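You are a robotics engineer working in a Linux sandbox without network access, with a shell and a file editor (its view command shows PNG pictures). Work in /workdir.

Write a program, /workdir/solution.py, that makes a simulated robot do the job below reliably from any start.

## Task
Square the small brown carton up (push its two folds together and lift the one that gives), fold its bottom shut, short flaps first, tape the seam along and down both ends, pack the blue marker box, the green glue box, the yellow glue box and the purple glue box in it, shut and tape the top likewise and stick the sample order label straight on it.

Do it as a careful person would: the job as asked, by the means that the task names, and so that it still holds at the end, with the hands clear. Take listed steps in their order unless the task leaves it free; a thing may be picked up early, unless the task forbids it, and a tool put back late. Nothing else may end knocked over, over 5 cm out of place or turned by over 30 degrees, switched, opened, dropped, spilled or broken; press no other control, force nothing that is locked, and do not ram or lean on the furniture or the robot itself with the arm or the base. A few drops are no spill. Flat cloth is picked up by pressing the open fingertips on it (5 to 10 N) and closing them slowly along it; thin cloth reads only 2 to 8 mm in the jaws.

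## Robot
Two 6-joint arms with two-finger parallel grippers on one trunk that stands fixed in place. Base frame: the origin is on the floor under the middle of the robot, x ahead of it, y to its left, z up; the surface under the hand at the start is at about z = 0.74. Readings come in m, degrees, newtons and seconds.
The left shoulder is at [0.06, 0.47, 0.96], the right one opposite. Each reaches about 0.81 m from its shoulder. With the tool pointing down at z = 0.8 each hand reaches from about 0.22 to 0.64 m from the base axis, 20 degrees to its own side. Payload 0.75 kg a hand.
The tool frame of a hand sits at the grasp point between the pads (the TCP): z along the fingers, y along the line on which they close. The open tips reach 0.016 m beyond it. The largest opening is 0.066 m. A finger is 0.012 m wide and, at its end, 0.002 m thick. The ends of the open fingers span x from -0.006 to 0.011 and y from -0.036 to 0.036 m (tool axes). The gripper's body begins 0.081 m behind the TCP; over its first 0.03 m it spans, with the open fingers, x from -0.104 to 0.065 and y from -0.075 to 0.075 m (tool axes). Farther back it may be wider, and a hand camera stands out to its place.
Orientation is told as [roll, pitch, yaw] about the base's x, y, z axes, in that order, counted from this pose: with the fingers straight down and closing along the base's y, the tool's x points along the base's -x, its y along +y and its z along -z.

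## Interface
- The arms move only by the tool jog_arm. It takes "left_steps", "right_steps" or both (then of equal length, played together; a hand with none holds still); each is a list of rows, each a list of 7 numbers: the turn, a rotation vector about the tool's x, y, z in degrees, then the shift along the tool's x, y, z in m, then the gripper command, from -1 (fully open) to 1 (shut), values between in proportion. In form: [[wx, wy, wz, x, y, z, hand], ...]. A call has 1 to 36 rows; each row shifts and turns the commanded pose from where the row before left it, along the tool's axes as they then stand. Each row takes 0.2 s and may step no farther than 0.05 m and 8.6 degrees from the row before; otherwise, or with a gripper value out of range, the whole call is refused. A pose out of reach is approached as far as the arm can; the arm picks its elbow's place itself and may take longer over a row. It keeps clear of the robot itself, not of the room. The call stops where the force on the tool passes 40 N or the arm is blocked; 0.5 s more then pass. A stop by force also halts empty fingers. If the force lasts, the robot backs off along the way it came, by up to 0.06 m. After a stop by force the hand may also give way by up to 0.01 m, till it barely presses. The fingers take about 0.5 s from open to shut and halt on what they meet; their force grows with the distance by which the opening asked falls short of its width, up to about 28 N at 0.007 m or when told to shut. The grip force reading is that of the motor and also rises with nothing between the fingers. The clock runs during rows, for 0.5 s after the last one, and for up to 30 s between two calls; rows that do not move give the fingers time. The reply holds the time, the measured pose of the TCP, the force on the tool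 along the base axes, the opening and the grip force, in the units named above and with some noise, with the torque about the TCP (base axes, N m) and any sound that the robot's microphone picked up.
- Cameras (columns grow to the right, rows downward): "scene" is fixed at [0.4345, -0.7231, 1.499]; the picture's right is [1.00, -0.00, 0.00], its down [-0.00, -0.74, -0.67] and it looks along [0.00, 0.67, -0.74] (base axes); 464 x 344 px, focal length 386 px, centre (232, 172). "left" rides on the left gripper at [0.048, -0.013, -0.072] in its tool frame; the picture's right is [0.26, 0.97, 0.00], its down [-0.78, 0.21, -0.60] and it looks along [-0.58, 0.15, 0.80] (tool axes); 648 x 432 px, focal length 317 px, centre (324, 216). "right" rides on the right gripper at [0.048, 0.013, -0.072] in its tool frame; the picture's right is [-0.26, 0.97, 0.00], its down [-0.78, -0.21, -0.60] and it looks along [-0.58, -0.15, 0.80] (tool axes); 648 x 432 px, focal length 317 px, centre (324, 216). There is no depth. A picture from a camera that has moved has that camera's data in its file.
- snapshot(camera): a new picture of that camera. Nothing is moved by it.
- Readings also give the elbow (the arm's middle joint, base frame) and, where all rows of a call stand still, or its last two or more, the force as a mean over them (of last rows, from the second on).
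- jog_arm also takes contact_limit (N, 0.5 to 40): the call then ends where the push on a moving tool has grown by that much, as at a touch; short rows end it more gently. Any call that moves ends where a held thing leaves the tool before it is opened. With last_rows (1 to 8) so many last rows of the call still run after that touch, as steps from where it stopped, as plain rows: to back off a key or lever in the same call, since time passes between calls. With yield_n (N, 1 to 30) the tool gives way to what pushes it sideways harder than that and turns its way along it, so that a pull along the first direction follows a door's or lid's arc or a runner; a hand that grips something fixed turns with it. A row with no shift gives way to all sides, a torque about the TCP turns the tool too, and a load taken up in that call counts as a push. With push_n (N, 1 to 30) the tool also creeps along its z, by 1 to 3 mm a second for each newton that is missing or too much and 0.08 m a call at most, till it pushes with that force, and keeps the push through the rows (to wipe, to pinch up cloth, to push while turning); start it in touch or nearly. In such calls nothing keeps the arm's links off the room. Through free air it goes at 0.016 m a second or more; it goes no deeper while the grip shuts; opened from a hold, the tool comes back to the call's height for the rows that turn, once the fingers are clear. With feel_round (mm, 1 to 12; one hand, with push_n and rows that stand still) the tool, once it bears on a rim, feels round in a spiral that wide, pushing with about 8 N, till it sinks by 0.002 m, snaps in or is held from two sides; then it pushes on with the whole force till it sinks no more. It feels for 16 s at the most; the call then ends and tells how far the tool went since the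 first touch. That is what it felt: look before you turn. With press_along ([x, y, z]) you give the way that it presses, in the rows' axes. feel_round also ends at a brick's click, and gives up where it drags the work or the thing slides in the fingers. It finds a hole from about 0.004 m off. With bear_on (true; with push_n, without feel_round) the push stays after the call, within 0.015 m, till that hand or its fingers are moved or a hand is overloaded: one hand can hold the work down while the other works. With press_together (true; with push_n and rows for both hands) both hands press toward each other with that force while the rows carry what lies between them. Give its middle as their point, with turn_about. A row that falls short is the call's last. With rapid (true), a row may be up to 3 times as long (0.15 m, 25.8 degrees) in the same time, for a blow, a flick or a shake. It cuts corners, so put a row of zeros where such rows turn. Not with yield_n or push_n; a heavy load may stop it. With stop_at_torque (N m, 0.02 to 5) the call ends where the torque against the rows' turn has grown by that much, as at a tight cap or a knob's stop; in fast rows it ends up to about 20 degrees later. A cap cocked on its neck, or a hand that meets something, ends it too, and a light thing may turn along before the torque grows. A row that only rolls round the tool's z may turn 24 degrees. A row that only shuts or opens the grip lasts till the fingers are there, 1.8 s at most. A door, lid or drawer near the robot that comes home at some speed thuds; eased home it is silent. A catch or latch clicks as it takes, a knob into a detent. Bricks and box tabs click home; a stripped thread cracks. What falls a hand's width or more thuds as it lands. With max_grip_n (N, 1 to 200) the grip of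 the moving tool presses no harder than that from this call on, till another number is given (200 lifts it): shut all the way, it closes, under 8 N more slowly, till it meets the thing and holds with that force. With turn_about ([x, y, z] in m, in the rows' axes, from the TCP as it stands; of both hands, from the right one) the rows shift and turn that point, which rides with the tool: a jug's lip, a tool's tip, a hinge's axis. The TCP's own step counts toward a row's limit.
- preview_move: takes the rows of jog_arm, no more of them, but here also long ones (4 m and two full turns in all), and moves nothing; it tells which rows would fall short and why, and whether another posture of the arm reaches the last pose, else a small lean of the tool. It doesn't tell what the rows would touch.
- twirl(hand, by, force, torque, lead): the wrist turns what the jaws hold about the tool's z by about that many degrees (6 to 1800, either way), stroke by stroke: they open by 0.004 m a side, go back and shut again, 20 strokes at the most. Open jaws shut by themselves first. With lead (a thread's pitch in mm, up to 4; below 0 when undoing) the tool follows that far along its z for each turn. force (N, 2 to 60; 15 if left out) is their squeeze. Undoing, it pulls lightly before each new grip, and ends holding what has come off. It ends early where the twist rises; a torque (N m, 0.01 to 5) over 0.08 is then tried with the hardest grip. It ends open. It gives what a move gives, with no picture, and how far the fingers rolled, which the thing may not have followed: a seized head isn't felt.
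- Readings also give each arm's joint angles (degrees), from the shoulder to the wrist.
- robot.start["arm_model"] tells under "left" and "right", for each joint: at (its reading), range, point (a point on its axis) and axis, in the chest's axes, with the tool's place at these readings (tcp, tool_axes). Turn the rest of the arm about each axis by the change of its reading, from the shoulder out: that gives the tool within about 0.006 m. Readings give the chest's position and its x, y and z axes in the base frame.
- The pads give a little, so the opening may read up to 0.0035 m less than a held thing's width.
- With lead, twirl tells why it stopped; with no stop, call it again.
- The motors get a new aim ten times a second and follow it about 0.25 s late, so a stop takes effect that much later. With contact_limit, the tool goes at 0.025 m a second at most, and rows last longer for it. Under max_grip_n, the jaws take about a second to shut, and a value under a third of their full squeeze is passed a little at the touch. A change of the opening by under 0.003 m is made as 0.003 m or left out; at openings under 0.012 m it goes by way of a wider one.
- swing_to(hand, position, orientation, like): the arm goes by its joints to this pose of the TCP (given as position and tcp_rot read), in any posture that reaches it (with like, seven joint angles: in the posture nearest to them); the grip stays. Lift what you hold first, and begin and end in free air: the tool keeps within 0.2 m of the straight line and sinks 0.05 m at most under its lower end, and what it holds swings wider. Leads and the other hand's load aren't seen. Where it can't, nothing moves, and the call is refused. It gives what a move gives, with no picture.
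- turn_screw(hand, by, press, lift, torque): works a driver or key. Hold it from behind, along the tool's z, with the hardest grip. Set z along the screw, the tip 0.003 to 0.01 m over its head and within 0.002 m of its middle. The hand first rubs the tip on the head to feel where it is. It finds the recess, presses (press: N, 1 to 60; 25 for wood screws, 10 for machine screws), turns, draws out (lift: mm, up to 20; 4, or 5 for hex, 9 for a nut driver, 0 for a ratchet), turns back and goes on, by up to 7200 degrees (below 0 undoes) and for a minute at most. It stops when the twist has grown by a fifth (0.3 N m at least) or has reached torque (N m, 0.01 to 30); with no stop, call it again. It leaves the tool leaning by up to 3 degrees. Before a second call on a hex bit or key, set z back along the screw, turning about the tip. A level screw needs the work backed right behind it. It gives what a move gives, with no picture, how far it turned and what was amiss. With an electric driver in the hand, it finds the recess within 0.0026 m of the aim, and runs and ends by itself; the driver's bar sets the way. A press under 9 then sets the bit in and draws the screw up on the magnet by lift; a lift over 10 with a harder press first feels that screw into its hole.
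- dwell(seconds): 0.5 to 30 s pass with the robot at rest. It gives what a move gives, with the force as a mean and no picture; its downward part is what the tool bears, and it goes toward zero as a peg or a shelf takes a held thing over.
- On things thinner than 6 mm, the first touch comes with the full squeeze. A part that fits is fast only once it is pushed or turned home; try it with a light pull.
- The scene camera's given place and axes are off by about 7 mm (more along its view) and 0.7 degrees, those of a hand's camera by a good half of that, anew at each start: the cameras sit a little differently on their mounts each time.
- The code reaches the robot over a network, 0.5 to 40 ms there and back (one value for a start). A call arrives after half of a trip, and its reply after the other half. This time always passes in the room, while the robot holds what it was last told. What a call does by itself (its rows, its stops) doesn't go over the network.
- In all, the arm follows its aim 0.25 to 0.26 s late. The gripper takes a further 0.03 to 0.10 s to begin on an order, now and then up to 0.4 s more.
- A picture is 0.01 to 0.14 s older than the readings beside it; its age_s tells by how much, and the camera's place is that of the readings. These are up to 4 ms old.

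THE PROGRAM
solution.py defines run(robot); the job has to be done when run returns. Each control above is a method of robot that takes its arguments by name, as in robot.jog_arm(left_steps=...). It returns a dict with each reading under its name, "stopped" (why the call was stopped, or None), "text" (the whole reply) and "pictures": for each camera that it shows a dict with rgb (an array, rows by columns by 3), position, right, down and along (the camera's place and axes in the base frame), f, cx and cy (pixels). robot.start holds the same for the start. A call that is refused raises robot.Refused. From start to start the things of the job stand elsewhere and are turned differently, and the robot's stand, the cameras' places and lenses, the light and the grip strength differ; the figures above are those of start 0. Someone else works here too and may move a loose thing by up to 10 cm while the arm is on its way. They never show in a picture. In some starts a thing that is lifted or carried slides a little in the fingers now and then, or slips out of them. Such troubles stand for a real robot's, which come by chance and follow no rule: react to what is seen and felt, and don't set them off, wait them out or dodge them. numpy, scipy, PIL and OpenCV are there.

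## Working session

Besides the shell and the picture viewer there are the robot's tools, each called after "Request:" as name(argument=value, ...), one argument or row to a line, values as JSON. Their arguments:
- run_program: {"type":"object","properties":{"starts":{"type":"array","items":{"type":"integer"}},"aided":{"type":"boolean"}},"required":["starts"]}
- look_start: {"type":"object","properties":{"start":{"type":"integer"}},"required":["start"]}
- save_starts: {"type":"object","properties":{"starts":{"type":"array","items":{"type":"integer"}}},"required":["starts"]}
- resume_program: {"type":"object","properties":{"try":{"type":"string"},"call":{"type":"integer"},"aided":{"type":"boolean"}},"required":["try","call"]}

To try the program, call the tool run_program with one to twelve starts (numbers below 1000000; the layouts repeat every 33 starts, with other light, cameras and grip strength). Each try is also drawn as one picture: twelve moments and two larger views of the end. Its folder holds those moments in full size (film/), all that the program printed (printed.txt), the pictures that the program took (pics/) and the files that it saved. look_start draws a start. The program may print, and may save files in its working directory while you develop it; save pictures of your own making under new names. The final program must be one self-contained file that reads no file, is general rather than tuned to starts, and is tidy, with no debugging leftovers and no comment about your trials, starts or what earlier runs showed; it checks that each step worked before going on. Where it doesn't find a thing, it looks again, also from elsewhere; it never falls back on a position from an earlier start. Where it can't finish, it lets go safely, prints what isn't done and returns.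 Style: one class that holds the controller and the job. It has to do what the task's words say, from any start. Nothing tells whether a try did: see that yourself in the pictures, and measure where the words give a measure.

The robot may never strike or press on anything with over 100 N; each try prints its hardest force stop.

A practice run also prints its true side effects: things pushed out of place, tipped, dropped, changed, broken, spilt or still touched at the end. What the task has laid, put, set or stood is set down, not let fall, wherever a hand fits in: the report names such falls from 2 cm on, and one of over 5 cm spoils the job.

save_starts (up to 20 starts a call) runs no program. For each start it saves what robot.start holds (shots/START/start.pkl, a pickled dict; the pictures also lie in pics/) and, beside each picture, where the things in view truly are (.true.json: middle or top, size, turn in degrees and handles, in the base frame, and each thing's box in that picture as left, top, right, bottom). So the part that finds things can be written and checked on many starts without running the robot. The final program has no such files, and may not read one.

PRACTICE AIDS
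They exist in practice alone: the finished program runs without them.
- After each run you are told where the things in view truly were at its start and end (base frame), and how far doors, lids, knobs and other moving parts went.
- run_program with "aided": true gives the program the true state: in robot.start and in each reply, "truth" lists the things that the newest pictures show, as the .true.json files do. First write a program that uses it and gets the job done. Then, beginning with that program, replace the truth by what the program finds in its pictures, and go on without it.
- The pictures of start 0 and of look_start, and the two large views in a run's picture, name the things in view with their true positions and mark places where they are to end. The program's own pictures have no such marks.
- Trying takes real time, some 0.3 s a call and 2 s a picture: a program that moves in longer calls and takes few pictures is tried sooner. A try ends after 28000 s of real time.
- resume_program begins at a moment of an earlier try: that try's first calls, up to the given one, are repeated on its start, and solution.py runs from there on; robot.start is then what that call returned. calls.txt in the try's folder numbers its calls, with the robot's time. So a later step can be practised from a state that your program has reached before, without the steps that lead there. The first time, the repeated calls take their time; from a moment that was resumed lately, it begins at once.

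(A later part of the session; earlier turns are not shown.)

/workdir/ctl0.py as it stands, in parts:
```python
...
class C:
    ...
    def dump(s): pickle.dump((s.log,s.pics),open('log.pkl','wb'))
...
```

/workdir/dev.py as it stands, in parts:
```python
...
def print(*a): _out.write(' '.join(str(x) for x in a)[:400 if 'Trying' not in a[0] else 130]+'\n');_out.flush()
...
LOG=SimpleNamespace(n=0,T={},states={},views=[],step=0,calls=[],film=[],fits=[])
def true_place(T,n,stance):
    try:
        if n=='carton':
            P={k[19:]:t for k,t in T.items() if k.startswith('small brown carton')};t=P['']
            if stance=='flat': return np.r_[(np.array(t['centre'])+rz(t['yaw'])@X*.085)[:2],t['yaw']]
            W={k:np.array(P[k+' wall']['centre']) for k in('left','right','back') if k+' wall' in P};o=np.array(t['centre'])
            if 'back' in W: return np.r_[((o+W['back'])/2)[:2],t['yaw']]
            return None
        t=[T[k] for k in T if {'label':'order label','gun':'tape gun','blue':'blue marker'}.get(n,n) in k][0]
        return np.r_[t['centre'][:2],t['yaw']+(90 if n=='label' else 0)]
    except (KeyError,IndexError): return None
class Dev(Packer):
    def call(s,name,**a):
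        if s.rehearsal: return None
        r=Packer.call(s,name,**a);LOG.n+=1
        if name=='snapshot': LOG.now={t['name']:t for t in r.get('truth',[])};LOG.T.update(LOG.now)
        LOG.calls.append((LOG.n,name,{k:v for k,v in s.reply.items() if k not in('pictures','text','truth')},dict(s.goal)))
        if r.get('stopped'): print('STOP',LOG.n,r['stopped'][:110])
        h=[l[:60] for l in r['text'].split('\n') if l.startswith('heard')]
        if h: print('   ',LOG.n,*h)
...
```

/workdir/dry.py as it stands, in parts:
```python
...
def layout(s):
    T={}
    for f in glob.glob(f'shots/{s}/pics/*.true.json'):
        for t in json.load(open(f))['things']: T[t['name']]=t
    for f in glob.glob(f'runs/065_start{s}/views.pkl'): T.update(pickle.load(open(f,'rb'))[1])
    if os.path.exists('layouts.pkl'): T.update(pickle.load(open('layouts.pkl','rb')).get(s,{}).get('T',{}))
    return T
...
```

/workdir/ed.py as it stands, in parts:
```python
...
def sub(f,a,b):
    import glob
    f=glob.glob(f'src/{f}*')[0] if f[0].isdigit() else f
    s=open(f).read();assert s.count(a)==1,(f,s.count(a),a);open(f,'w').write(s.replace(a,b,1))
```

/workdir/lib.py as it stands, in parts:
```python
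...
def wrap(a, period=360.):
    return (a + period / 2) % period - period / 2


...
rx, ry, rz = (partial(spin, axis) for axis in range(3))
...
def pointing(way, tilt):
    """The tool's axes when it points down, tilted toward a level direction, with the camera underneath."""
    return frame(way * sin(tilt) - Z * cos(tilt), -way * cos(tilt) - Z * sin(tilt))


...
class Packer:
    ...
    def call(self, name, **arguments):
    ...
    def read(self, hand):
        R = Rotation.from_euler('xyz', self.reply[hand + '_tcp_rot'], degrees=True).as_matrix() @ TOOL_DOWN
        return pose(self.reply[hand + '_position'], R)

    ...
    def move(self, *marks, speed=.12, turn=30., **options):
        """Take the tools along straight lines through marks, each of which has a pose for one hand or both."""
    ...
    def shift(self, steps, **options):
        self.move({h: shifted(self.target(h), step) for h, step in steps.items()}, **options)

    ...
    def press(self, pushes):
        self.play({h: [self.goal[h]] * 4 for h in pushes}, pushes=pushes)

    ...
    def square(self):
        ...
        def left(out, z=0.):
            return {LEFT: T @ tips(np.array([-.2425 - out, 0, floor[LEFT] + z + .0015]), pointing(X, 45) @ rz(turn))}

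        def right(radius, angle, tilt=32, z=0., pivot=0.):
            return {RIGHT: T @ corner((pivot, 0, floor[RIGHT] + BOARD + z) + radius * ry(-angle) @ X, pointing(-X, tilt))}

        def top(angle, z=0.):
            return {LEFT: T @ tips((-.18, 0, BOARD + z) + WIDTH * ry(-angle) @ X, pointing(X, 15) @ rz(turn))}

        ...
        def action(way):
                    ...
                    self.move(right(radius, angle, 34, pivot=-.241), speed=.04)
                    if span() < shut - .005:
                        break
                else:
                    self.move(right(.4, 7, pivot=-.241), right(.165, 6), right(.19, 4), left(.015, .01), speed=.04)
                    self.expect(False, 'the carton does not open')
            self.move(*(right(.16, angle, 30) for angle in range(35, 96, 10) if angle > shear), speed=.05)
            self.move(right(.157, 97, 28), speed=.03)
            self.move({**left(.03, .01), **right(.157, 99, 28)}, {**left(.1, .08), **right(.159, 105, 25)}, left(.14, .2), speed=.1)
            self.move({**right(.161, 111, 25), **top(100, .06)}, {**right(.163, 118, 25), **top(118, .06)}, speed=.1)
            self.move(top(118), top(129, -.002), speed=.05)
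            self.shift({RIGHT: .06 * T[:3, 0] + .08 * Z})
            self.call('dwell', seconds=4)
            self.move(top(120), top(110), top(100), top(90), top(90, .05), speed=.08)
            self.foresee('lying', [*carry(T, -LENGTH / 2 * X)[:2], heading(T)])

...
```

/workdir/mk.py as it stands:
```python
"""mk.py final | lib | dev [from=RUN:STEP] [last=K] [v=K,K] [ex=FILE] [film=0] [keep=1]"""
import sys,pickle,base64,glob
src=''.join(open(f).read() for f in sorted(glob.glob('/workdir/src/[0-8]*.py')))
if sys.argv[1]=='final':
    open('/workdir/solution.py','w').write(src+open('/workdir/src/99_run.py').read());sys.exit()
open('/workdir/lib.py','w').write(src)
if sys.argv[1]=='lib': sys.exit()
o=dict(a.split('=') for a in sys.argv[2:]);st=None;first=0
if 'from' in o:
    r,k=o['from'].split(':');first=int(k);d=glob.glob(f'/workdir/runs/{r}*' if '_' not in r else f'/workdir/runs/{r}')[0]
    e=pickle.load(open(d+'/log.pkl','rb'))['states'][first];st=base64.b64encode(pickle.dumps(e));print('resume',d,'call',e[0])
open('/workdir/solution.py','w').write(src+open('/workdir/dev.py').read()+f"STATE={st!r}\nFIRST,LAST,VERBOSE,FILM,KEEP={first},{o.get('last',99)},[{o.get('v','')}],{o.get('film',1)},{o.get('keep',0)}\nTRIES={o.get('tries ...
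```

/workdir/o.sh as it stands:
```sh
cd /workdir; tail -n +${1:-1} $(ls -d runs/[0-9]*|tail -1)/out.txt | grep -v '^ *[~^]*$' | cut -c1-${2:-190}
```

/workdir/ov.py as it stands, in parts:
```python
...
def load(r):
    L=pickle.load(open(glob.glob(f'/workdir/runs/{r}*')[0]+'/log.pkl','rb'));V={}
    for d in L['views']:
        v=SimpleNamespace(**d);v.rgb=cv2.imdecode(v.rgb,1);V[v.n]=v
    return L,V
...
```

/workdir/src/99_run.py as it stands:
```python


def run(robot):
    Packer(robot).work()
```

Request:
run_program(
  starts=[33,34,39,40],
  aided=true,
)

```text
start 33: the program ran to its end; ended at 406 s after 212 calls; force stops 0; side effects: none; picture: runs/083_start33/film.png
truly, at the start (base frame, m): small brown carton middle [0.323, -0.036, 0.742], turned -93.0 degrees; blue marker box middle [0.556, 0.23, 0.76], turned 36.0 degrees; small brown carton inside top [0.278, -0.034, 0.828], turned -93.0 degrees; green glue box middle [0.3, 0.333, 0.761], turned 77.0 degrees; yellow glue box middle [0.402, 0.186, 0.754], turned -17.0 degrees; purple glue box middle [0.444, 0.334, 0.754], turned -5.0 degrees; sample order label middle [0.513, -0.393, 0.815], turned -82.0 degrees; small brown carton left wall middle [0.324, -0.001, 0.749], turned to 2.0 degrees (shut 90.0, open 0.0); small brown carton left top flap middle [0.414, -0.006, 0.749], turned to 0.0 degrees (shut 90.0, open 0.0); small brown carton front top flap middle [0.416, -0.041, 0.742], turned to 0.0 degrees (shut 90.0, open 0.0); small brown carton back wall middle [0.314, -0.206, 0.752], turned to 178.0 degrees (shut 90.0, open 0.0); small brown carton left bottom flap middle [0.235, 0.003, 0.749], turned to 0.0 degrees (shut 90.0, open 0.0); small brown carton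 front bottom flap middle [0.229, -0.032, 0.742], turned to 0.0 degrees (shut 90.0, open 0.0); small brown carton back top flap middle [0.408, -0.211, 0.752], turned to 0.0 degrees (shut 90.0, open 0.0); small brown carton back bottom flap middle [0.221, -0.202, 0.752], turned to 0.0 degrees (shut 90.0, open 0.0); small brown carton right wall middle [0.313, -0.241, 0.745], turned to 2.0 degrees (shut 90.0, open 0.0)
truly, at the end (base frame, m): small brown carton middle [0.345, -0.067, 0.876], turned -26.0 degrees; blue marker box middle [0.441, 0.438, 0.76], turned -90.0 degrees; green glue box middle [0.3, 0.333, 0.761], turned 77.0 degrees; yellow glue box middle [0.521, 0.458, 0.754], turned -90.0 degrees; purple glue box middle [0.32, 0.478, 0.754], turned 0.0 degrees; sample order label middle [0.513, -0.393, 0.815], turned -82.0 degrees; small brown carton back bottom flap middle [0.407, 0.058, 0.954], turned to 52.1 degrees (shut 90.0, open 0.0); label feeder middle [0.539, -0.39, 0.777], turned -82.0 degrees; small brown carton front bottom flap middle [0.36, -0.037, 0.954], turned to 51.4 degrees (shut 90.0, open 0.0); blue tape gun middle [0.411, -0.536, 0.769], turned -43.0 degrees; small brown carton back wall middle [0.422, 0.089, 0.876], turned to 90.0 degrees (shut 90.0, open 0.0); small brown carton left bottom flap middle [0.312, 0.047, 0.913], turned to 104.1 degrees (shut 90.0, open 0.0); small brown carton right bottom flap middle [0.455, -0.024, 0.913], turned to 104.1 degrees (shut 90.0, open 0.0)
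truly, parts that move: small brown carton left wall turns from 90 (shut) to 0 (open) degrees: 2 at the start, 2 to 131.7 on the way, 90 at the end; small brown carton left top flap turns from 90 (shut) to 0 (open) degrees: 0 at the start, 0 to 0 on the way, 0 at the end; small brown carton front top flap turns from 90 (shut) to 0 (open) degrees: 0 at the start, 0 to 1.4 on the way, 1.2 at the end; small brown carton back wall turns from 90 (shut) to 0 (open) degrees: 178 at the start, 48.3 to 178 on the way, 90 at the end; small brown carton left bottom flap turns from 90 (shut) to 0 (open) degrees: 0 at the start, -0.5 to 172 on the way, 104.1 at the end; small brown carton front bottom flap turns from 90 (shut) to 0 (open) degrees: 0 at the start, -1.2 to 90.5 on the way, 51.4 at the end; small brown carton back top flap turns from 90 (shut) to 0 (open) degrees: 0 at the start, 0 to 0.6 on the way, 0.6 at the end; small brown carton back bottom flap turns from 90 (shut) to 0 (open) degrees: 0 at the start, 0 to 91.1 on the way, 52.1 at the end

start 34: the program ran to its end; ended at 300 s after 176 calls; force stops 0; side effects: none; picture: runs/083_start34/film.png
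truly, at the start (base frame, m): small brown carton middle [0.384, -0.063, 0.742], turned -62.0 degrees; blue marker box middle [0.484, 0.225, 0.76], turned -179.0 degrees; small brown carton inside top [0.344, -0.084, 0.828], turned -62.0 degrees; green glue box middle [0.527, 0.126, 0.761], turned -4.0 degrees; yellow glue box middle [0.318, 0.142, 0.754], turned -146.0 degrees; purple glue box middle [0.272, 0.326, 0.754], turned 145.0 degrees; sample order label middle [0.52, -0.431, 0.815], turned -94.0 degrees; small brown carton left bottom flap middle [0.288, -0.074, 0.749], turned to 0.0 degrees (shut 90.0, open 0.0); small brown carton front bottom flap middle [0.301, -0.107, 0.742], turned to 0.0 degrees (shut 90.0, open 0.0); small brown carton left wall middle [0.367, -0.032, 0.749], turned to 2.0 degrees (shut 90.0, open 0.0); small brown carton left top flap middle [0.447, 0.01, 0.749], turned to 0.0 degrees (shut 90.0, open 0.0); small brown carton back bottom flap middle [0.379, -0.257, 0.752], turned to 0.0 degrees (shut 90.0, open 0.0); small brown carton back wall middle [0.463, -0.214, 0.752], turned to 178.0 degrees (shut 90.0, open 0.0); small brown carton front top flap middle [0.467, -0.02, 0.742], turned to 0.0 degrees (shut 90.0, open 0.0); small brown carton back top flap middle [0.546, -0.17, 0.752], turned to 0.0 degrees (shut 90.0, open 0.0)
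truly, at the end (base frame, m): blue marker box middle [0.299, 0.437, 0.76], turned 179.0 degrees; small brown carton inside top [0.404, 0.132, 0.828], turned -93.0 degrees; green glue box middle [0.582, 0.396, 0.761], turned -91.0 degrees; yellow glue box middle [0.46, 0.417, 0.754], turned 180.0 degrees; purple glue box middle [0.272, 0.326, 0.754], turned 145.0 degrees; sample order label middle [0.52, -0.431, 0.815], turned -94.0 degrees; small brown carton left bottom flap middle [0.361, 0.196, 0.806], turned to 0.0 degrees (shut 90.0, open 0.0); small brown carton left wall middle [0.451, 0.192, 0.806], turned to 45.8 degrees (shut 90.0, open 0.0); label feeder middle [0.546, -0.433, 0.777], turned -94.0 degrees; small brown carton left top flap middle [0.541, 0.188, 0.806], turned to 0.0 degrees (shut 90.0, open 0.0); blue tape gun middle [0.457, -0.593, 0.769], turned -7.0 degrees
truly, parts that move: small brown carton left bottom flap turns from 90 (shut) to 0 (open) degrees: 0 at the start, 0 to 0 on the way, 0 at the end; small brown carton front bottom flap turns from 90 (shut) to 0 (open) degrees: 0 at the start, 0 to 1 on the way, 0.9 at the end; small brown carton left wall turns from 90 (shut) to 0 (open) degrees: 2 at the start, 2 to 103.2 on the way, 45.8 at the end; small brown carton left top flap turns from 90 (shut) to 0 (open) degrees: 0 at the start, 0 to 0 on the way, 0 at the end; small brown carton back bottom flap turns from 90 (shut) to 0 (open) degrees: 0 at the start, 0 to 0 on the way, 0 at the end; small brown carton back wall turns from 90 (shut) to 0 (open) degrees: 178 at the start, 76.8 to 178 on the way, 134.2 at the end; small brown carton front top flap turns from 90 (shut) to 0 (open) degrees: 0 at the start, 0 to 0.1 on the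 way, 0.1 at the end; small brown carton back top flap turns from 90 (shut) to 0 (open) degrees: 0 at the start, 0 to 0 on the way, 0 at the end

start 39: the program ran to its end; ended at 747 s after 394 calls; force stops 0; side effects: sample strong is still touched; picture: runs/083_start39/film.png
truly, at the start (base frame, m): small brown carton middle [0.308, -0.011, 0.742], turned -79.0 degrees; blue marker box middle [0.537, 0.167, 0.76], turned -83.0 degrees; small brown carton inside top [0.265, -0.02, 0.828], turned -79.0 degrees; green glue box middle [0.481, 0.433, 0.761], turned 70.0 degrees; yellow glue box middle [0.326, 0.203, 0.754], turned -54.0 degrees; purple glue box middle [0.312, 0.34, 0.754], turned -74.0 degrees; sample order label middle [0.44, -0.351, 0.815], turned -83.0 degrees; small brown carton left wall middle [0.301, 0.024, 0.749], turned to 2.0 degrees (shut 90.0, open 0.0); small brown carton front top flap middle [0.4, 0.008, 0.742], turned to 0.0 degrees (shut 90.0, open 0.0); small brown carton left top flap middle [0.39, 0.042, 0.749], turned to 0.0 degrees (shut 90.0, open 0.0); small brown carton back wall middle [0.342, -0.177, 0.752], turned to 178.0 degrees (shut 90.0, open 0.0); small brown carton back top flap middle [0.434, -0.159, 0.752], turned to 0.0 degrees (shut 90.0, open 0.0); small brown carton left bottom flap middle [0.213, 0.006, 0.749], turned to 0.0 degrees (shut 90.0, open 0.0); small brown carton front bottom flap middle [0.216, -0.029, 0.742], turned to 0.0 degrees (shut 90.0, open 0.0); small brown carton back bottom flap middle [0.25, -0.196, 0.752], turned to 0.0 degrees (shut 90.0, open 0.0); label feeder middle [0.466, -0.348, 0.777], turned -83.0 degrees
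truly, at the end (base frame, m): small brown carton middle [0.351, -0.105, 0.801], turned 151.0 degrees; blue marker box middle [0.547, 0.492, 0.76], turned -91.0 degrees; green glue box middle [0.305, 0.533, 0.761], turned -1.0 degrees; yellow glue box middle [0.386, 0.399, 1.129], turned 2.0 degrees; purple glue box middle [0.346, 0.456, 0.754], turned 0.0 degrees; sample order label middle [0.44, -0.351, 0.815], turned -83.0 degrees; label feeder middle [0.466, -0.348, 0.777], turned -83.0 degrees; small brown carton front top flap middle [0.347, -0.11, 0.894], turned to -15.1 degrees (shut 90.0, open 0.0); blue tape gun middle [0.455, -0.526, 0.769], turned 12.0 degrees; small brown carton left top flap middle [0.51, -0.088, 0.885], turned to -16.9 degrees (shut 90.0, open 0.0); small brown carton back top flap middle [0.44, 0.068, 0.882], turned to -22.7 degrees (shut 90.0, open 0.0)
truly, parts that move: small brown carton left wall turns from 90 (shut) to 0 (open) degrees: 2 at the start, 2 to 132.8 on the way, 87.7 at the end; small brown carton front top flap turns from 90 (shut) to 0 (open) degrees: 0 at the start, -30.9 to 2.5 on the way, -15.1 at the end; small brown carton left top flap turns from 90 (shut) to 0 (open) degrees: 0 at the start, -35 to 0 on the way, -16.9 at the end; small brown carton back wall turns from 90 (shut) to 0 (open) degrees: 178 at the start, 47.2 to 178 on the way, 92.3 at the end; small brown carton back top flap turns from 90 (shut) to 0 (open) degrees: 0 at the start, -45 to 2 on the way, -22.7 at the end; small brown carton left bottom flap turns from 90 (shut) to 0 (open) degrees: 0 at the start, -0.3 to 172 on the way, 99.2 at the end; small brown carton front bottom flap turns from 90 (shut) to 0 (open) degrees: 0 at the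 start, -1.5 to 90.6 on the way, 87 at the end; small brown carton back bottom flap turns from 90 (shut) to 0 (open) degrees: 0 at the start, 0 to 90.6 on the way, 87.1 at the end

start 40: the program ran to its end; ended at 357 s after 188 calls; force stops 0; side effects: none; picture: runs/083_start40/film.png
truly, at the start (base frame, m): small brown carton middle [0.38, 0.125, 0.742], turned -90.0 degrees; blue marker box middle [0.518, 0.299, 0.76], turned -13.0 degrees; small brown carton inside top [0.335, 0.125, 0.828], turned -90.0 degrees; green glue box middle [0.532, 0.497, 0.761], turned 172.0 degrees; yellow glue box middle [0.351, 0.32, 0.754], turned 148.0 degrees; purple glue box middle [0.382, 0.445, 0.754], turned 72.0 degrees; sample order label middle [0.475, -0.26, 0.815], turned -90.0 degrees; small brown carton back wall middle [0.38, -0.045, 0.752], turned to 178.0 degrees (shut 90.0, open 0.0); small brown carton back bottom flap middle [0.286, -0.045, 0.752], turned to 0.0 degrees (shut 90.0, open 0.0); small brown carton back top flap middle [0.474, -0.045, 0.752], turned to 0.0 degrees (shut 90.0, open 0.0); small brown carton front bottom flap middle [0.286, 0.125, 0.742], turned to 0.0 degrees (shut 90.0, open 0.0); small brown carton left wall middle [0.38, 0.16, 0.749], turned to 2.0 degrees (shut 90.0, open 0.0); small brown carton left bottom flap middle [0.29, 0.16, 0.749], turned to 0.0 degrees (shut 90.0, open 0.0); small brown carton front top flap middle [0.474, 0.125, 0.742], turned to 0.0 degrees (shut 90.0, open 0.0); small brown carton left top flap middle [0.47, 0.16, 0.749], turned to 0.0 degrees (shut 90.0, open 0.0); label feeder middle [0.501, -0.26, 0.777], turned -90.0 degrees
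truly, at the end (base frame, m): small brown carton middle [0.345, -0.065, 0.876], turned -26.0 degrees; blue marker box middle [0.302, 0.4, 0.76], turned -91.0 degrees; green glue box middle [0.532, 0.497, 0.761], turned 172.0 degrees; yellow glue box middle [0.403, 0.559, 0.754], turned 89.0 degrees; purple glue box middle [0.303, 0.559, 0.754], turned -90.0 degrees; sample order label middle [0.475, -0.26, 0.815], turned -90.0 degrees; blue tape gun middle [0.394, -0.396, 0.769], turned 10.0 degrees; small brown carton back bottom flap middle [0.412, 0.058, 0.954], turned to 51.8 degrees (shut 90.0, open 0.0); small brown carton back wall middle [0.426, 0.089, 0.876], turned to 92.3 degrees (shut 90.0, open 0.0); label feeder middle [0.501, -0.26, 0.777], turned -90.0 degrees; small brown carton front bottom flap middle [0.36, -0.034, 0.954], turned to 51.8 degrees (shut 90.0, open 0.0); small brown carton left bottom flap middle [0.313, 0.045, 0.913], turned to 104.2 degrees (shut 90.0, open 0.0); small brown carton left wall middle [0.276, 0.065, 0.876], turned to 87.7 degrees (shut 90.0, open 0.0); small brown carton right bottom flap middle [0.459, -0.021, 0.913], turned to 104.3 degrees (shut 90.0, open 0.0)
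truly, parts that move: small brown carton back wall turns from 90 (shut) to 0 (open) degrees: 178 at the start, 48.8 to 178 on the way, 92.3 at the end; small brown carton back bottom flap turns from 90 (shut) to 0 (open) degrees: 0 at the start, 0 to 90.6 on the way, 51.8 at the end; small brown carton back top flap turns from 90 (shut) to 0 (open) degrees: 0 at the start, -0.6 to 0.3 on the way, 0.3 at the end; small brown carton front bottom flap turns from 90 (shut) to 0 (open) degrees: 0 at the start, -0.3 to 90.6 on the way, 51.8 at the end; small brown carton left wall turns from 90 (shut) to 0 (open) degrees: 2 at the start, 2 to 131.2 on the way, 87.7 at the end; small brown carton left bottom flap turns from 90 (shut) to 0 (open) degrees: 0 at the start, -0.4 to 172 on the way, 104.2 at the end; small brown carton front top flap turns from 90 (shut) to 0 (open) degrees: 0 at the start, 0 to 2.6 on the way, 1.6 at the end; small brown carton left top flap turns from 90 (shut) to 0 (open) degrees: 0 at the start, 0 to 0 on the way, 0 at the end
```

```bash
cd /workdir; for s in 33 40; do echo "#### $s"; cat runs/083_start$s/out.txt | grep -v '^ *[~^]*$' | cut -c1-170; done
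```

```text
#### 33
== 0 look over the table n0 t0
[39] end B(323,-36,742) y-93 t0 
== 1 make room n39 t45
  do carry_off ['left', 0, 10, 0, 0] [0]
  conf 42 purple (-1,-1,0) 85 0
  inspect 47 (-1,1,0,0,-1,0) 0.99 148 doubt (8,4,7,5,9,4)
  do land [0.32, 0.48, 0] [0]
  do carry_off ['left', 0, 10, 0, 0] [0]
  conf 53 blue (-2,-2,0) 83 0
  inspect 61 (0,1,3,0,-1,0) 0.83 106 doubt (40,4,19,5,28,5)
  do land [0.44, 0.44, -90] [0]
  do carry_off ['left', 0, 10, 0, 0] [0]
  conf 67 yellow (-1,0,0) 84 0
  inspect 74 (-4,1,0,0,-2,0) 0.99 163 doubt (7,4,7,5,9,4)
  do land [0.52, 0.46, -90] [0]
  do slide [-0.04, 0] [0, 0]
  conf 81 carton (-1,0,0) 110 0
  see 89 carton  (416,-46,-102,2,0,0,0,0) moved(1,-1,-1) err(1,3,0) 0.96 350
[90] end B(432,34,742) y-102 t0 
== 2 square the carton up n90 t150
  do action [90] [1, 0]
  conf 93 carton (-1,-2,-1) 99 0
  see 116 carton  (433,24,-102,84,0,-2,0,-1) moved(0,-13,0) err(0,3,-1) 0.93 318
[117] end B(434,29,742) y-101 t0 LW84 
== 3 stand it on its top n117 t203
  do action [0.05, 20, 0.365, 0] [0, 0]
  conf 120 carton (0,0,0) 122 0
  see 134 carton  (361,-1,-90,90,1,2,1,0) moved(-4,-1,0) err(0,2,1) 0.95 404
[135] end B(274,-2,876) y-91 t90 LW90 
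== 4 fold the short bottom flaps n135 t237
  do action [0, 18] [0, 0]
  conf 138 carton (1,-3,-1) 82 0
  see 148 carton  (384,14,-27,92,-3,99,2,96) moved(-1,4,-2) err(0,4,-1) 0.94 317
[149] end B(346,-68,876) y-26 t90 LB104 LW91 RB104 
== 5 fold the long bottom flaps n149 t265
  do action [48] [0, 0]
  conf 152 carton (2,-1,0) 85 0
  see 160 carton  (383,14,-26,91,55,100,53,100) moved(-1,0,0) err(-1,3,0) 0.96 306
[161] end B(345,-67,876) y-26 t90 BB52 FB51 LB104 LW90 RB104 
== 6 tape the bottom n161 t288
  do action [50] [0]
  conf 164 gun (0,0,1) 194 132
Trying to tape the bottom: the gun is not in the fingers
  see 182 gun  (407,-562,5) moved(-4,-32,49) err(3,3,1) 0.53 157 0.90 256
  do action [22] [0]
  conf 185 gun (0,1,1) 148 97
Trying to tape the bottom: the arms cannot get at it
Trying to tape the bottom: the arms cannot get at it
[203] end B(345,-67,876) y-26 t90 
  do action [50, 0] [0]
  conf 211 gun (4,-2,1) 222 99
Not done: tape the bottom; put the gun down; turn the carton over; spread the top flaps; pack the yellow box; pack the purple box; pack the green box; pack the blue box; 
time 405.7 calls 212
#### 40
== 0 look over the table n0 t0
[39] end B(380,125,742) y-90 t0 
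== 1 make room n39 t45
  do carry_off ['left', 0, 10, 0, 0] [0]
  conf 42 purple (0,-1,0) 87 0
  inspect 49 (-3,0,3,0,-1,0) 0.99 113 doubt (7,4,10,5,14,4)
  do land [0.3, 0.56, -90] [0]
  do carry_off ['left', 0, 10, 0, 0] [0]
  conf 56 yellow (-2,0,0) 87 0
  inspect 64 (-3,0,3,0,-2,0) 0.99 161 doubt (7,4,7,5,9,4)
  do land [0.4, 0.56, -90] [0]
  do carry_off ['left', 0, 10, 0, 0] [0]
  conf 70 blue (0,0,0) 89 0
  inspect 77 (-1,0,3,0,-1,0) 0.99 133 doubt (34,4,12,5,11,4)
  do land [0.3, 0.4, -90] [0]
  do slide [-0.04, 0] [0, 0]
  conf 84 carton (0,-1,0) 87 0
  see 92 carton  (369,50,-101,2,0,0,0,0) moved(4,-5,0) err(0,1,1) 0.91 350
[93] end B(387,133,742) y-102 t0 
== 2 square the carton up n93 t176
  do action [90] [1, 0]
  conf 96 carton (-1,-2,0) 107 0
  see 119 carton  (381,111,-101,83,0,0,2,1) moved(-5,-23,1) err(-3,1,0) 0.96 341
[120] end B(386,120,742) y-101 t0 LW83 
== 3 stand it on its top n120 t230
  do action [0.05, 20, 0.365, 0] [0, 0]
  conf 123 carton (1,0,0) 112 0
  see 135 carton  (363,-1,-91,91,0,3,2,1) moved(-2,-1,-1) err(-1,1,0) 0.92 363
[136] end B(277,-1,876) y-91 t90 LW90 
== 4 fold the short bottom flaps n136 t263
  do action [0, 18] [0, 0]
  conf 139 carton (2,0,1) 87 17
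  see 149 carton  (385,13,-26,90,0,100,3,98) moved(0,3,-1) err(-2,4,-1) 0.94 314
[150] end B(350,-69,876) y-25 t90 LB104 LW89 RB104 
== 5 fold the long bottom flaps n150 t292
  do action [48] [0, 0]
  conf 153 carton (2,-1,0) 63 4
  see 161 carton  (383,15,-26,89,59,100,52,100) moved(-2,2,-1) err(-2,3,0) 0.93 316
[162] end B(345,-65,876) y-26 t90 BB52 FB52 LB104 LW88 RB104 
== 6 tape the bottom n162 t315
Trying to tape the bottom: the arms cannot get at it
Trying to tape the bottom: the arms cannot get at it
Trying to tape the bottom: the arms cannot get at it
[186] end B(345,-65,876) y-26 t90 FB52 
Not done: tape the bottom; put the gun down; turn the carton over; spread the top flaps; pack the yellow box; pack the purple box; pack the green box; pack the blue box; 
time 357.4 calls 188
```

```bash
cd /workdir && for s in 34 39; do echo "#### $s"; cat runs/083_start$s/out.txt | grep -v '^ *[~^]*$' | grep -v 'do carry\|do land\|conf .* \(purple\|blue\|green\|yellow\)' | cut -c1-170 | sed -n '/== 2/,$p'; done; cat ov.py film.py
```

```text
#### 34
== 2 square the carton up n91 t146
  do action [90] [1, 0]
  conf 94 carton (1,-1,0) 83 1
  see 117 carton NOT (440,29,-92,90,0,0,0,0) moved(0,0,0) err(-5,-42,1) 0.22 88 0.30 103
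  see 121 carton NOT (440,29,-92,90,0,0,0,0) moved(0,0,0) err(-5,-42,1) 0.27 210 0.31 199
  see 125 carton NOT (440,29,-92,90,0,0,0,0) moved(0,0,0) err(-5,-42,1) 0.18 207 0.20 198
Trying to square the carton up: the carton is not to be seen
  see 137 carton NOT (440,29,-92,90,0,0,0,0) moved(0,0,0) err(-5,-42,1) 0.42 162 0.27 99
  see 141 carton NOT (440,29,-92,90,0,0,0,0) moved(0,0,0) err(-5,-42,1) 0.27 221 0.30 195
  see 145 carton NOT (440,29,-92,90,0,0,0,0) moved(0,0,0) err(-5,-42,1) 0.18 206 0.20 209
Trying to square the carton up: the carton is not to be seen
  see 157 carton NOT (440,29,-92,90,0,0,0,0) moved(0,0,0) err(-5,-42,1) 0.23 89 0.27 102
  see 161 carton NOT (440,29,-92,90,0,0,0,0) moved(0,0,0) err(-5,-42,1) 0.27 214 0.31 197
  see 165 carton NOT (440,29,-92,90,0,0,0,0) moved(0,0,0) err(-5,-42,1) 0.18 205 0.20 212
Trying to square the carton up: the carton is not to be seen
[174] end 
Not done: square the carton up; stand it on its top; fold the short bottom flaps; fold the long bottom flaps; tape the bottom; put the gun down; turn the carton over; spr
time 300.2 calls 176
#### 39
== 2 square the carton up n139 t257
  do action [90] [1, 0]
  conf 142 carton (1,1,0) 73 0
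  see 165 carton  (395,75,-102,86,0,-1,1,0) moved(1,-16,0) err(-5,5,0) 0.94 336
[166] end B(401,75,742) y-102 t0 LW87 
== 3 stand it on its top n166 t310
  do action [0.05, 20, 0.365, 0] [0, 0]
  conf 169 carton (0,-3,0) 124 1
  see 183 carton  (363,-1,-90,90,2,4,1,1) moved(-2,-1,0) err(-6,4,0) 0.94 406
[184] end B(282,-5,876) y-90 t90 LW90 
== 4 fold the short bottom flaps n184 t345
  do action [0, 18] [0, 0]
  conf 187 carton (4,2,1) 65 4
  see 197 carton  (384,14,-25,90,-2,100,1,96) moved(-1,4,0) err(-6,6,-1) 0.96 335
[198] end B(352,-71,876) y-24 t90 LB104 LW88 RB104 
== 5 fold the long bottom flaps n198 t373
  do action [48] [0, 0]
  conf 201 carton (0,-1,2) 84 7
  see 209 carton  (382,12,-25,89,55,100,52,100) moved(-3,-1,0) err(-6,6,0) 0.94 322
[210] end B(349,-71,876) y-25 t90 BB52 FB52 LB104 LW88 RB104 
== 6 tape the bottom n210 t396
  do action [50] [0]
  conf 213 gun (-1,1,0) 243 66
  do stroke [] [0, 0]
  inspect 223 (0,0,0,0,4,0) 0.81 145 doubt (4,1,4,5,4,5)
  conf 224 carton (1,-2,2) 102 6
STOP 229 stopped in row 1 (right hand): the arm was blocked; the commanded pose is now the measured one
Trying to tape the bottom: stopped in row 1 (right hand): the arm was blocked; the commanded pose is now the measured one
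STOP 237 stopped in row 5 (right hand): the arm was blocked; the commanded pose is now the measured one
Trying to tape the bottom: stopped in row 5 (right hand): the arm was blocked; the commanded pose is now the measured one
  see 248 carton  (384,10,-24,89,91,100,87,100) moved(3,-2,0) err(-6,5,0) 0.55 202 0.17 60
  do stroke [] [0, 0]
  inspect 252 (0,0,0,0,0,0) 0.68 114 doubt (4,1,4,5,5,5)
  conf 253 carton (0,-3,2) 80 40
    260 heard: rip
    261 heard: rip
    265 heard: rip
    266 heard: rip
    271 heard: rip, rip, rip, rip, rip
    275 heard: rip
    276 heard: rip
    278 heard: snap
  see 282 carton  (381,10,-23,88,86,100,85,100) moved(-4,0,2) err(-7,5,-1) 0.95 161
[283] end B(351,-74,876) y-22 t90 BB87 FB87 LB104 LW88 RB104 
== 7 put the gun down n283 t532
  do action [50, 0] [0]
  conf 291 gun (4,3,-1) 244 65
[292] end B(351,-74,876) y-22 t90 BB87 LB104 
== 8 turn the carton over n292 t549
  do action [0] [0, 1]
  conf 296 carton (2,-1,1) 62 10
  see 312 carton  (393,5,-29,91,-4,-2,-3,-5) moved(8,-5,-4) err(-4,5,1) 0.85 240 0.29 83
[313] end B(356,-76,792) y150 t87 FB87 LW88 RB100 
== 9 spread the top flaps n313 t600
  do action [] [0, 0]
  conf 316 carton (-1,-7,0) 95 2
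  do action [] [0, 0]
  conf 323 carton (-6,-13,1) 95 10
Trying to spread the top flaps: the carton is not where it was
  see 331 carton  (387,-5,-30,90,-4,0,-27,-6) moved(-6,-11,-1) err(-2,4,1) 0.86 240
  do action [] [0, 0]
  conf 334 carton (-1,-2,1) 97 5
  do action [] [0, 0]
  conf 341 carton (-5,-11,2) 94 9
Trying to spread the top flaps: the carton is not where it was
  see 349 carton  (381,-14,-30,90,-6,0,-27,-5) moved(-6,-9,0) err(-3,4,0) 0.89 247
  do action [] [0, 0]
  conf 352 carton (-1,-2,1) 95 4
  do action [] [0, 0]
  conf 359 carton (-5,-8,2) 95 11
  see 367 carton  (387,-22,-28,91,-8,-16,-26,-15) moved(6,-8,2) err(-3,6,1) 0.76 208 0.76 206
[368] end B(351,-105,801) y151 t93 BT-23 FB87 FT-15 LT-17 LW88 RT-14 
== 10 pack the yellow box n368 t706
  do pick [0, 0, 0] [0]
  inspect 379 (4,-1,2,0,2,0) 0.99 154 doubt (26,4,9,5,13,4)
Trying to pack the yellow box: the arms cannot get at it
Trying to pack the yellow box: the arms cannot get at it
Trying to pack the yellow box: the arms cannot get at it
[392] end B(351,-105,801) y151 t93 BT-23 
Not done: pack the yellow box; pack the purple box; pack the green box; pack the blue box; fold the short top flaps; fold the long top flaps; tape the top; put the gun ba
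time 746.9 calls 394
"""ov.py RUN n,n,... [cols scale] : hand views with the outline of the noted shapes; green = on colour edge"""
import sys,glob,pickle,lib
from lib import *
from t_v import mont
def load(r):
    L=pickle.load(open(glob.glob(f'/workdir/runs/{r}*')[0]+'/log.pkl','rb'));V={}
    for d in L['views']:
        v=SimpleNamespace(**d);v.rgb=cv2.imdecode(v.rgb,1);V[v.n]=v
    return L,V
def draw(im,v,sh):
    for col,parts in sh.items():
        px=project(v,np.array(parts));w,nr=outline(px,im.shape[:2]);P=(w@px.reshape(-1,3))[:,:2]
        if not len(P): continue
        i,o=(sample(odds(v,col),(P+k*nr)[None])[0] for k in(-4,4))
        for p,a,b in zip(P,i,o): cv2.circle(im,tuple(np.int32(p*4)),6,(0,255,0) if min(a,-b)>.4 else(255,0,0) if a<-.5 else(255,0,255) if b>.5 else(255,255,0),-1,cv2.LINE_AA,2)
    return im
def shapes(v,names):
    S=[]
    for n in names:
        if n=='held': S+=[posed_shape(h.name,v.tool[k]@h.pose) for k,h in v.held.items() if h]
        else: S.append(carton_shape(v.stance,v.place[n]) if n=='carton' else resting_shape(n,v.place[n]))
    return S
if __name__=='__main__':
    L,V=load(sys.argv[1]);W=[]
    for a in sys.argv[2].split(','):
        n,*names=a.split(':');v=V[int(n)];im=v.rgb.copy()
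        for sh in shapes(v,names or['carton']): draw(im,v,sh)
        W.append(im)
    mont(W,'/workdir/v/a.png',int(sys.argv[3]) if len(sys.argv)>3 else 2,float(sys.argv[4]) if len(sys.argv)>4 else 1.)
"""film.py RUN [steps|a-b calls] [cols scale]: montage of the scene pictures;  views.py-like with 'v' prefix"""
import sys,pickle,glob,cv2,numpy as np
d=sorted(glob.glob(f'/workdir/runs/{sys.argv[1]}*' if '_' not in sys.argv[1] else f'/workdir/runs/{sys.argv[1]}'))[0];L=pickle.load(open(d+'/log.pkl','rb'))
sel=sys.argv[2] if len(sys.argv)>2 else '0-9999';hand=sel[0]=='v';sel=sel.lstrip('v')
F=[(v['n'],v['step'],v['rgb']) for v in L['views']] if hand else L['film']
if '-' in sel: a,b=map(int,sel.split('-'));F=[f for f in F if a<=f[0]<=b]
else: F=[f for f in F if f[0] in eval(f'[{sel}]')]
cols=int(sys.argv[3]) if len(sys.argv)>3 else 4;sc=float(sys.argv[4]) if len(sys.argv)>4 else .7
ims=[]
for n,k,b in F:
    im=cv2.resize(cv2.imdecode(b,1)[:,:,::-1],None,fx=sc,fy=sc,interpolation=cv2.INTER_AREA);cv2.putText(im,f'{n} s{k}',(3,14),0,.5,(0,255,255),1,cv2.LINE_AA);ims.append(im)
ims+=[ims[0]*0]*(-len(ims)%cols)
cv2.imwrite('/workdir/v/a.png',np.vstack([np.hstack(ims[i:i+cols]) for i in range(0,len(ims),cols)]))
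```

```bash
cd /workdir && cat > sv.py <<'E'
import pickle,glob,sys,os
import lib
from lib import *
np.set_printoptions(precision=3,suppress=True,linewidth=200)
# harvest surveys into layouts.pkl and print errors of the survey
src=open('dev.py').read();exec(src[src.index('def true_place'):src.index('class Dev')])
L=pickle.load(open('layouts.pkl','rb')) if os.path.exists('layouts.pkl') else {}
for d in sorted(sum((glob.glob(f'runs/{r}_*') for r in sys.argv[1:]),[])):
    s=int(d.split('start')[1]);S=pickle.load(open(d+'/log.pkl','rb'))['states']
    if 1 not in S: print(s,'no survey');continue
    st=pickle.loads(S[1][1]);T=pickle.loads(S[1][2]);o=f'{s%33:2d} {s} '
    for n,f in st['place'].items():
        t=true_place(T,n,'flat')
        if t is not None:
            e=np.r_[(f[:2]-t[:2])*1e3,wrap(f[2]-t[2],180)]
            if np.abs(e).max()>4: o+=f' {n} err{np.round(e)}'
    print(o,'gun',st['place']['gun'],'label',st['place']['label'],'edge %.2f'%st['table'][0,0])
    if T: L[s%33]=dict(T=T,table=st['table'],world=st['world'])
pickle.dump(L,open('layouts.pkl','wb'))
E
python3 sv.py 083
```

```text
 0 33  gun err[  7.  36. -48.] gun [  0.411  -0.529 -43.68 ] label [ 0.516 -0.39   8.772] edge 0.13
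 1 34  gun err[6. 2. 1.] label err[ 6.  4. -0.] gun [ 0.463 -0.591 -5.681] label [ 0.526 -0.427 -4.188] edge 0.19
 6 39  carton err[-3.  4.  1.] gun err[-1.  7.  1.] label err[-1.  6.  1.] yellow err[-6.  5. -0.] purple err[-9.  4.  1.] green err[-9.  5.  1.] blue err[-7.  7. -0.] gun [ 0.449 -0.52  13.95 ] label [ 0.439 -0.345  8.047] edge 0.13
 7 40  gun [ 0.394 -0.393 10.155] label [ 0.475 -0.257  0.191] edge 0.19
```

```bash
cd /workdir && python3 mk.py dev from=083_start34:2 last=2 v=2 tries=1
```

```text
resume /workdir/runs/083_start34 call 91
```

Request:
resume_program(
  try="083_start34",
  call=91,
  aided=true,
)

```text
start 34: the program ran to its end; ended at 238 s after 66 calls; force stops 0; side effects: none; picture: runs/084_start34/film.png
truly, at the start (base frame, m): small brown carton middle [0.384, -0.063, 0.742], turned -62.0 degrees; blue marker box middle [0.484, 0.225, 0.76], turned -179.0 degrees; small brown carton inside top [0.344, -0.084, 0.828], turned -62.0 degrees; green glue box middle [0.527, 0.126, 0.761], turned -4.0 degrees; yellow glue box middle [0.318, 0.142, 0.754], turned -146.0 degrees; purple glue box middle [0.272, 0.326, 0.754], turned 145.0 degrees; sample order label middle [0.52, -0.431, 0.815], turned -94.0 degrees; small brown carton left bottom flap middle [0.288, -0.074, 0.749], turned to 0.0 degrees (shut 90.0, open 0.0); small brown carton front bottom flap middle [0.301, -0.107, 0.742], turned to 0.0 degrees (shut 90.0, open 0.0); small brown carton left wall middle [0.367, -0.032, 0.749], turned to 2.0 degrees (shut 90.0, open 0.0); small brown carton left top flap middle [0.447, 0.01, 0.749], turned to 0.0 degrees (shut 90.0, open 0.0); small brown carton back bottom flap middle [0.379, -0.257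, 0.752], turned to 0.0 degrees (shut 90.0, open 0.0); small brown carton back wall middle [0.463, -0.214, 0.752], turned to 178.0 degrees (shut 90.0, open 0.0); small brown carton front top flap middle [0.467, -0.02, 0.742], turned to 0.0 degrees (shut 90.0, open 0.0); small brown carton back top flap middle [0.546, -0.17, 0.752], turned to 0.0 degrees (shut 90.0, open 0.0)
truly, at the end (base frame, m): blue marker box middle [0.299, 0.437, 0.76], turned 179.0 degrees; small brown carton inside top [0.403, 0.134, 0.828], turned -93.0 degrees; green glue box middle [0.582, 0.396, 0.761], turned -91.0 degrees; yellow glue box middle [0.46, 0.417, 0.754], turned 180.0 degrees; purple glue box middle [0.272, 0.326, 0.754], turned 145.0 degrees; sample order label middle [0.52, -0.431, 0.815], turned -94.0 degrees; small brown carton left bottom flap middle [0.361, 0.197, 0.806], turned to 0.0 degrees (shut 90.0, open 0.0); small brown carton left wall middle [0.451, 0.193, 0.806], turned to 45.5 degrees (shut 90.0, open 0.0); label feeder middle [0.546, -0.433, 0.777], turned -94.0 degrees; small brown carton left top flap middle [0.541, 0.189, 0.806], turned to 0.0 degrees (shut 90.0, open 0.0); blue tape gun middle [0.457, -0.593, 0.769], turned -7.0 degrees
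truly, parts that move: small brown carton left bottom flap turns from 90 (shut) to 0 (open) degrees: 0 at the start, 0 to 0 on the way, 0 at the end; small brown carton front bottom flap turns from 90 (shut) to 0 (open) degrees: 0 at the start, 0 to 1.1 on the way, 1.1 at the end; small brown carton left wall turns from 90 (shut) to 0 (open) degrees: 2 at the start, 2 to 103.1 on the way, 45.5 at the end; small brown carton left top flap turns from 90 (shut) to 0 (open) degrees: 0 at the start, 0 to 0 on the way, 0 at the end; small brown carton back bottom flap turns from 90 (shut) to 0 (open) degrees: 0 at the start, 0 to 0 on the way, 0 at the end; small brown carton back wall turns from 90 (shut) to 0 (open) degrees: 178 at the start, 76.9 to 178 on the way, 134.5 at the end; small brown carton front top flap turns from 90 (shut) to 0 (open) degrees: 0 at the start, 0 to 0.1 on the way, 0.1 at the end; small brown carton back top flap turns from 90 (shut) to 0 (open) degrees: 0 at the start, 0 to 0 on the way, 0 at the end
```

```bash
cd /workdir && ./o.sh | head -24; python3 film.py 084 108-128 3 .8
```

```text
== 2 square the carton up n91 t146
  do action [90] [1, 0]
  conf 94 carton (0,-1,0) 83 1
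[96]  L(447,177,761) e(1,1,0) F(-4,2,2) g0| R(427,-292,765) e(-1,-1,-3) F(-4,-1,2) g66| B(438,27,742) y-92 t0 
[98]  L(449,176,753) e(3,0,5) F(-6,5,9) g0| R(429,-292,760) e(1,-1,5) F(-14,-11,25) g66| B(438,27,742) y-92 t0 
[100]  L(446,179,758) e(0,2,-3) F(4,-1,-5) g0| R(427,-293,766) e(-1,-1,-3) F(4,0,-3) g66| B(438,27,742) y-92 t0 
[102]  L(447,167,753) e(1,0,1) F(-5,2,3) g0| R(431,-282,760) e(3,-3,0) F(-5,-6,6) g66| B(438,27,742) y-92 t0 
[107]  L(450,165,753) e(4,4,1) F(-3,8,8) g0| R(433,-269,760) e(4,-8,1) F(-5,-11,9) g66| B(441,30,742) y-94 t0 
[109]  R(432,-266,780) e(2,-9,-4) F(4,-8,-3) g66| B(443,31,742) y-93 t0 LW8 
[111]  R(433,-260,804) e(4,-11,-4) F(-1,-10,-4) g66| B(443,31,742) y-93 t0 LW16 
[113]  R(434,-253,825) e(4,-11,-2) F(-1,-10,-2) g66| B(444,31,742) y-94 t0 LW24 
[115]  R(441,-89,928) e(6,1,14) F(-2,-4,10) g66| B(444,30,744) y-94 t1 LW94 
[117]  R(444,-88,928) e(8,-4,18) F(-6,-11,14) g66| B(443,30,743) y-94 t1 LW94 
[119]  L(452,303,952) e(1,0,-1) F(0,-1,-4) g0| R(441,-59,925) e(5,3,16) F(-1,-3,9) g66| B(443,30,743) y-93 t1 LW103 
[121]  L(446,172,966) e(0,-1,-3) F(7,-4,0) g0| R(438,-27,900) e(0,-1,0) F(-6,-5,0) g66| B(447,123,742) y-93 t0 LW82 
[123]  L(448,183,931) e(2,-18,42) F(-1,-8,28) g0| B(449,128,742) y-93 t0 LW83 
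[125]  R(437,-87,978) e(1,0,-2) F(6,4,0) g66| B(449,128,742) y-93 t0 LW83 
[128]  L(444,94,977) e(1,1,-2) F(-1,1,-3) g0| B(448,131,742) y-93 t0 LW46 
  see 132 carton NOT (440,29,-92,90,0,0,0,0) moved(0,0,0) err(-5,-43,1) 0.20 76 0.29 102
  see 136 carton NOT (440,29,-92,90,0,0,0,0) moved(0,0,0) err(-5,-43,1) 0.27 208 0.30 195
  see 140 carton NOT (440,29,-92,90,0,0,0,0) moved(0,0,0) err(-5,-43,1) 0.18 199 0.21 215
Trying to square the carton up: the carton is not to be seen
[144]  L(452,315,1176) e(1,2,1) F(-6,-1,-4) g66| LW46 
[146]  L(453,315,1216) e(2,3,0) F(-6,-1,-4) g66| LW46 
```

View /workdir/v/a.png

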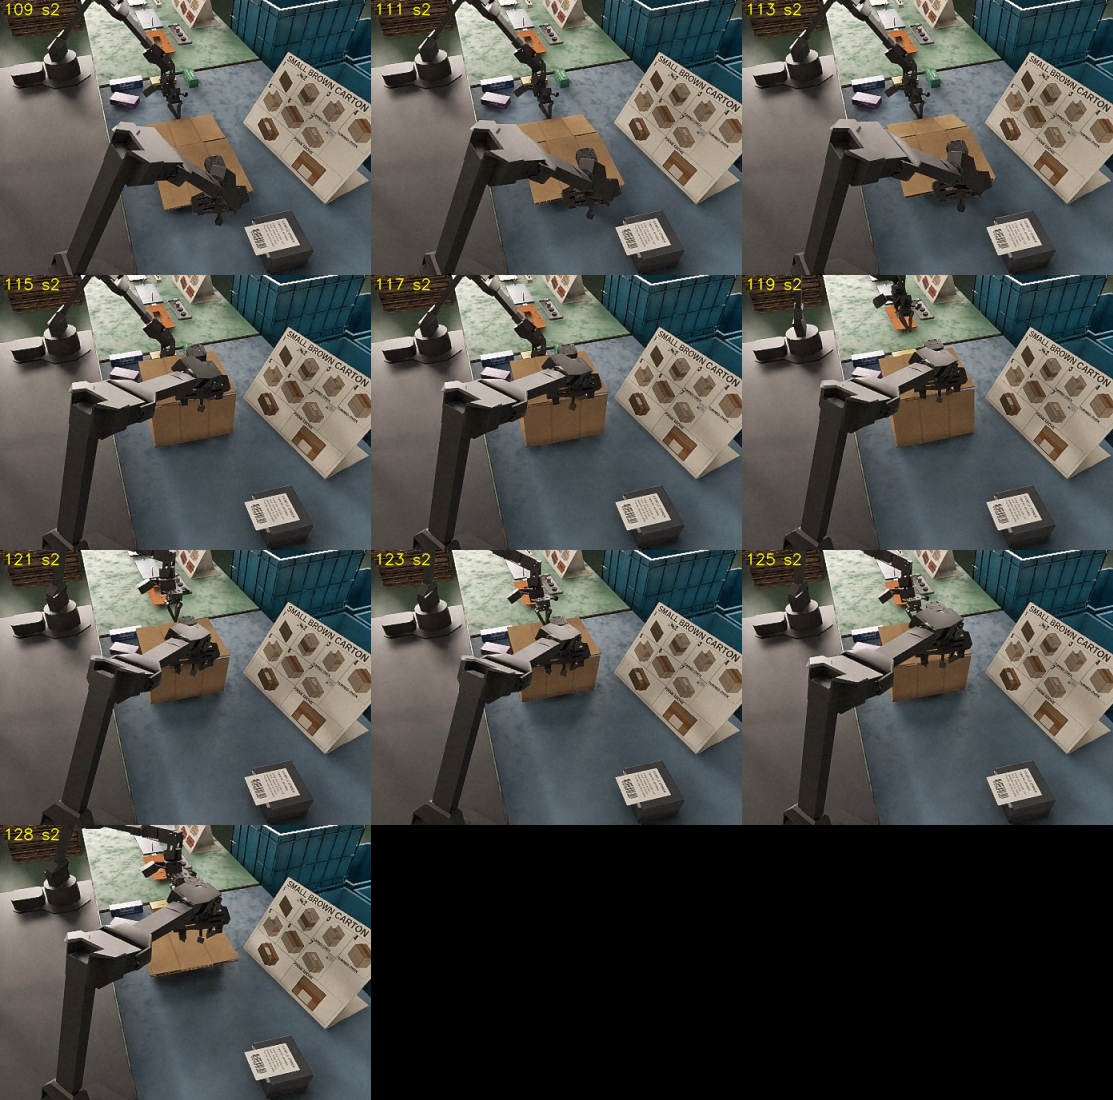

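```bash
cd /workdir && cat ed.py && python3 - <<'E'
from ed import *
sub('50','''            self.move({**left(.03, .01), **right(.157, 99, 28)}, {**left(.1, .08), **right(.159, 105, 25)}, left(.14, .2), speed=.1)
            self.move({**right(.161, 111, 25), **top(100, .06)}, {**right(.163, 118, 25), **top(118, .06)}, speed=.1)
            self.move(top(118), top(129, -.002), speed=.05)
            self.shift({RIGHT: .06 * T[:3, 0] + .08 * Z})
            self.call('dwell', seconds=4)
            self.move(top(120), top(110), top(100), top(90), top(90, .05), speed=.08)
''','''            self.move({**left(.03, .01), **right(.157, 99, 28)}, left(.1, .08), left(.12, .2), top(98, .04), speed=.1)
            self.move(top(98), speed=.05)
            self.press({LEFT: -15 * Z})
            self.move({**top(107), **right(.165, 106, 26)}, speed=.05)
            self.shift({RIGHT: .06 * T[:3, 0] + .08 * Z})
            self.move(top(118), top(129, -.002), speed=.05, pushes={LEFT: -5 * Z})
            self.call('dwell', seconds=4)
            self.move(top(120), top(110), top(100), top(90), top(90, .05), speed=.08, pushes={LEFT: 0 * Z})
''')
sub('50','WIDTH * ry(-angle) @ X, pointing(X, 15) @ rz(turn))}','WIDTH * ry(-angle) @ X, pointing(X, 0) @ rz(turn))}')
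E
python3 mk.py dev from=083_start34:2 last=2 v=2 tries=1
```

```text
import os
os.chdir('/workdir')
def sub(f,a,b):
    import glob
    f=glob.glob(f'src/{f}*')[0] if f[0].isdigit() else f
    s=open(f).read();assert s.count(a)==1,(f,s.count(a),a);open(f,'w').write(s.replace(a,b,1))
resume /workdir/runs/083_start34 call 91
```

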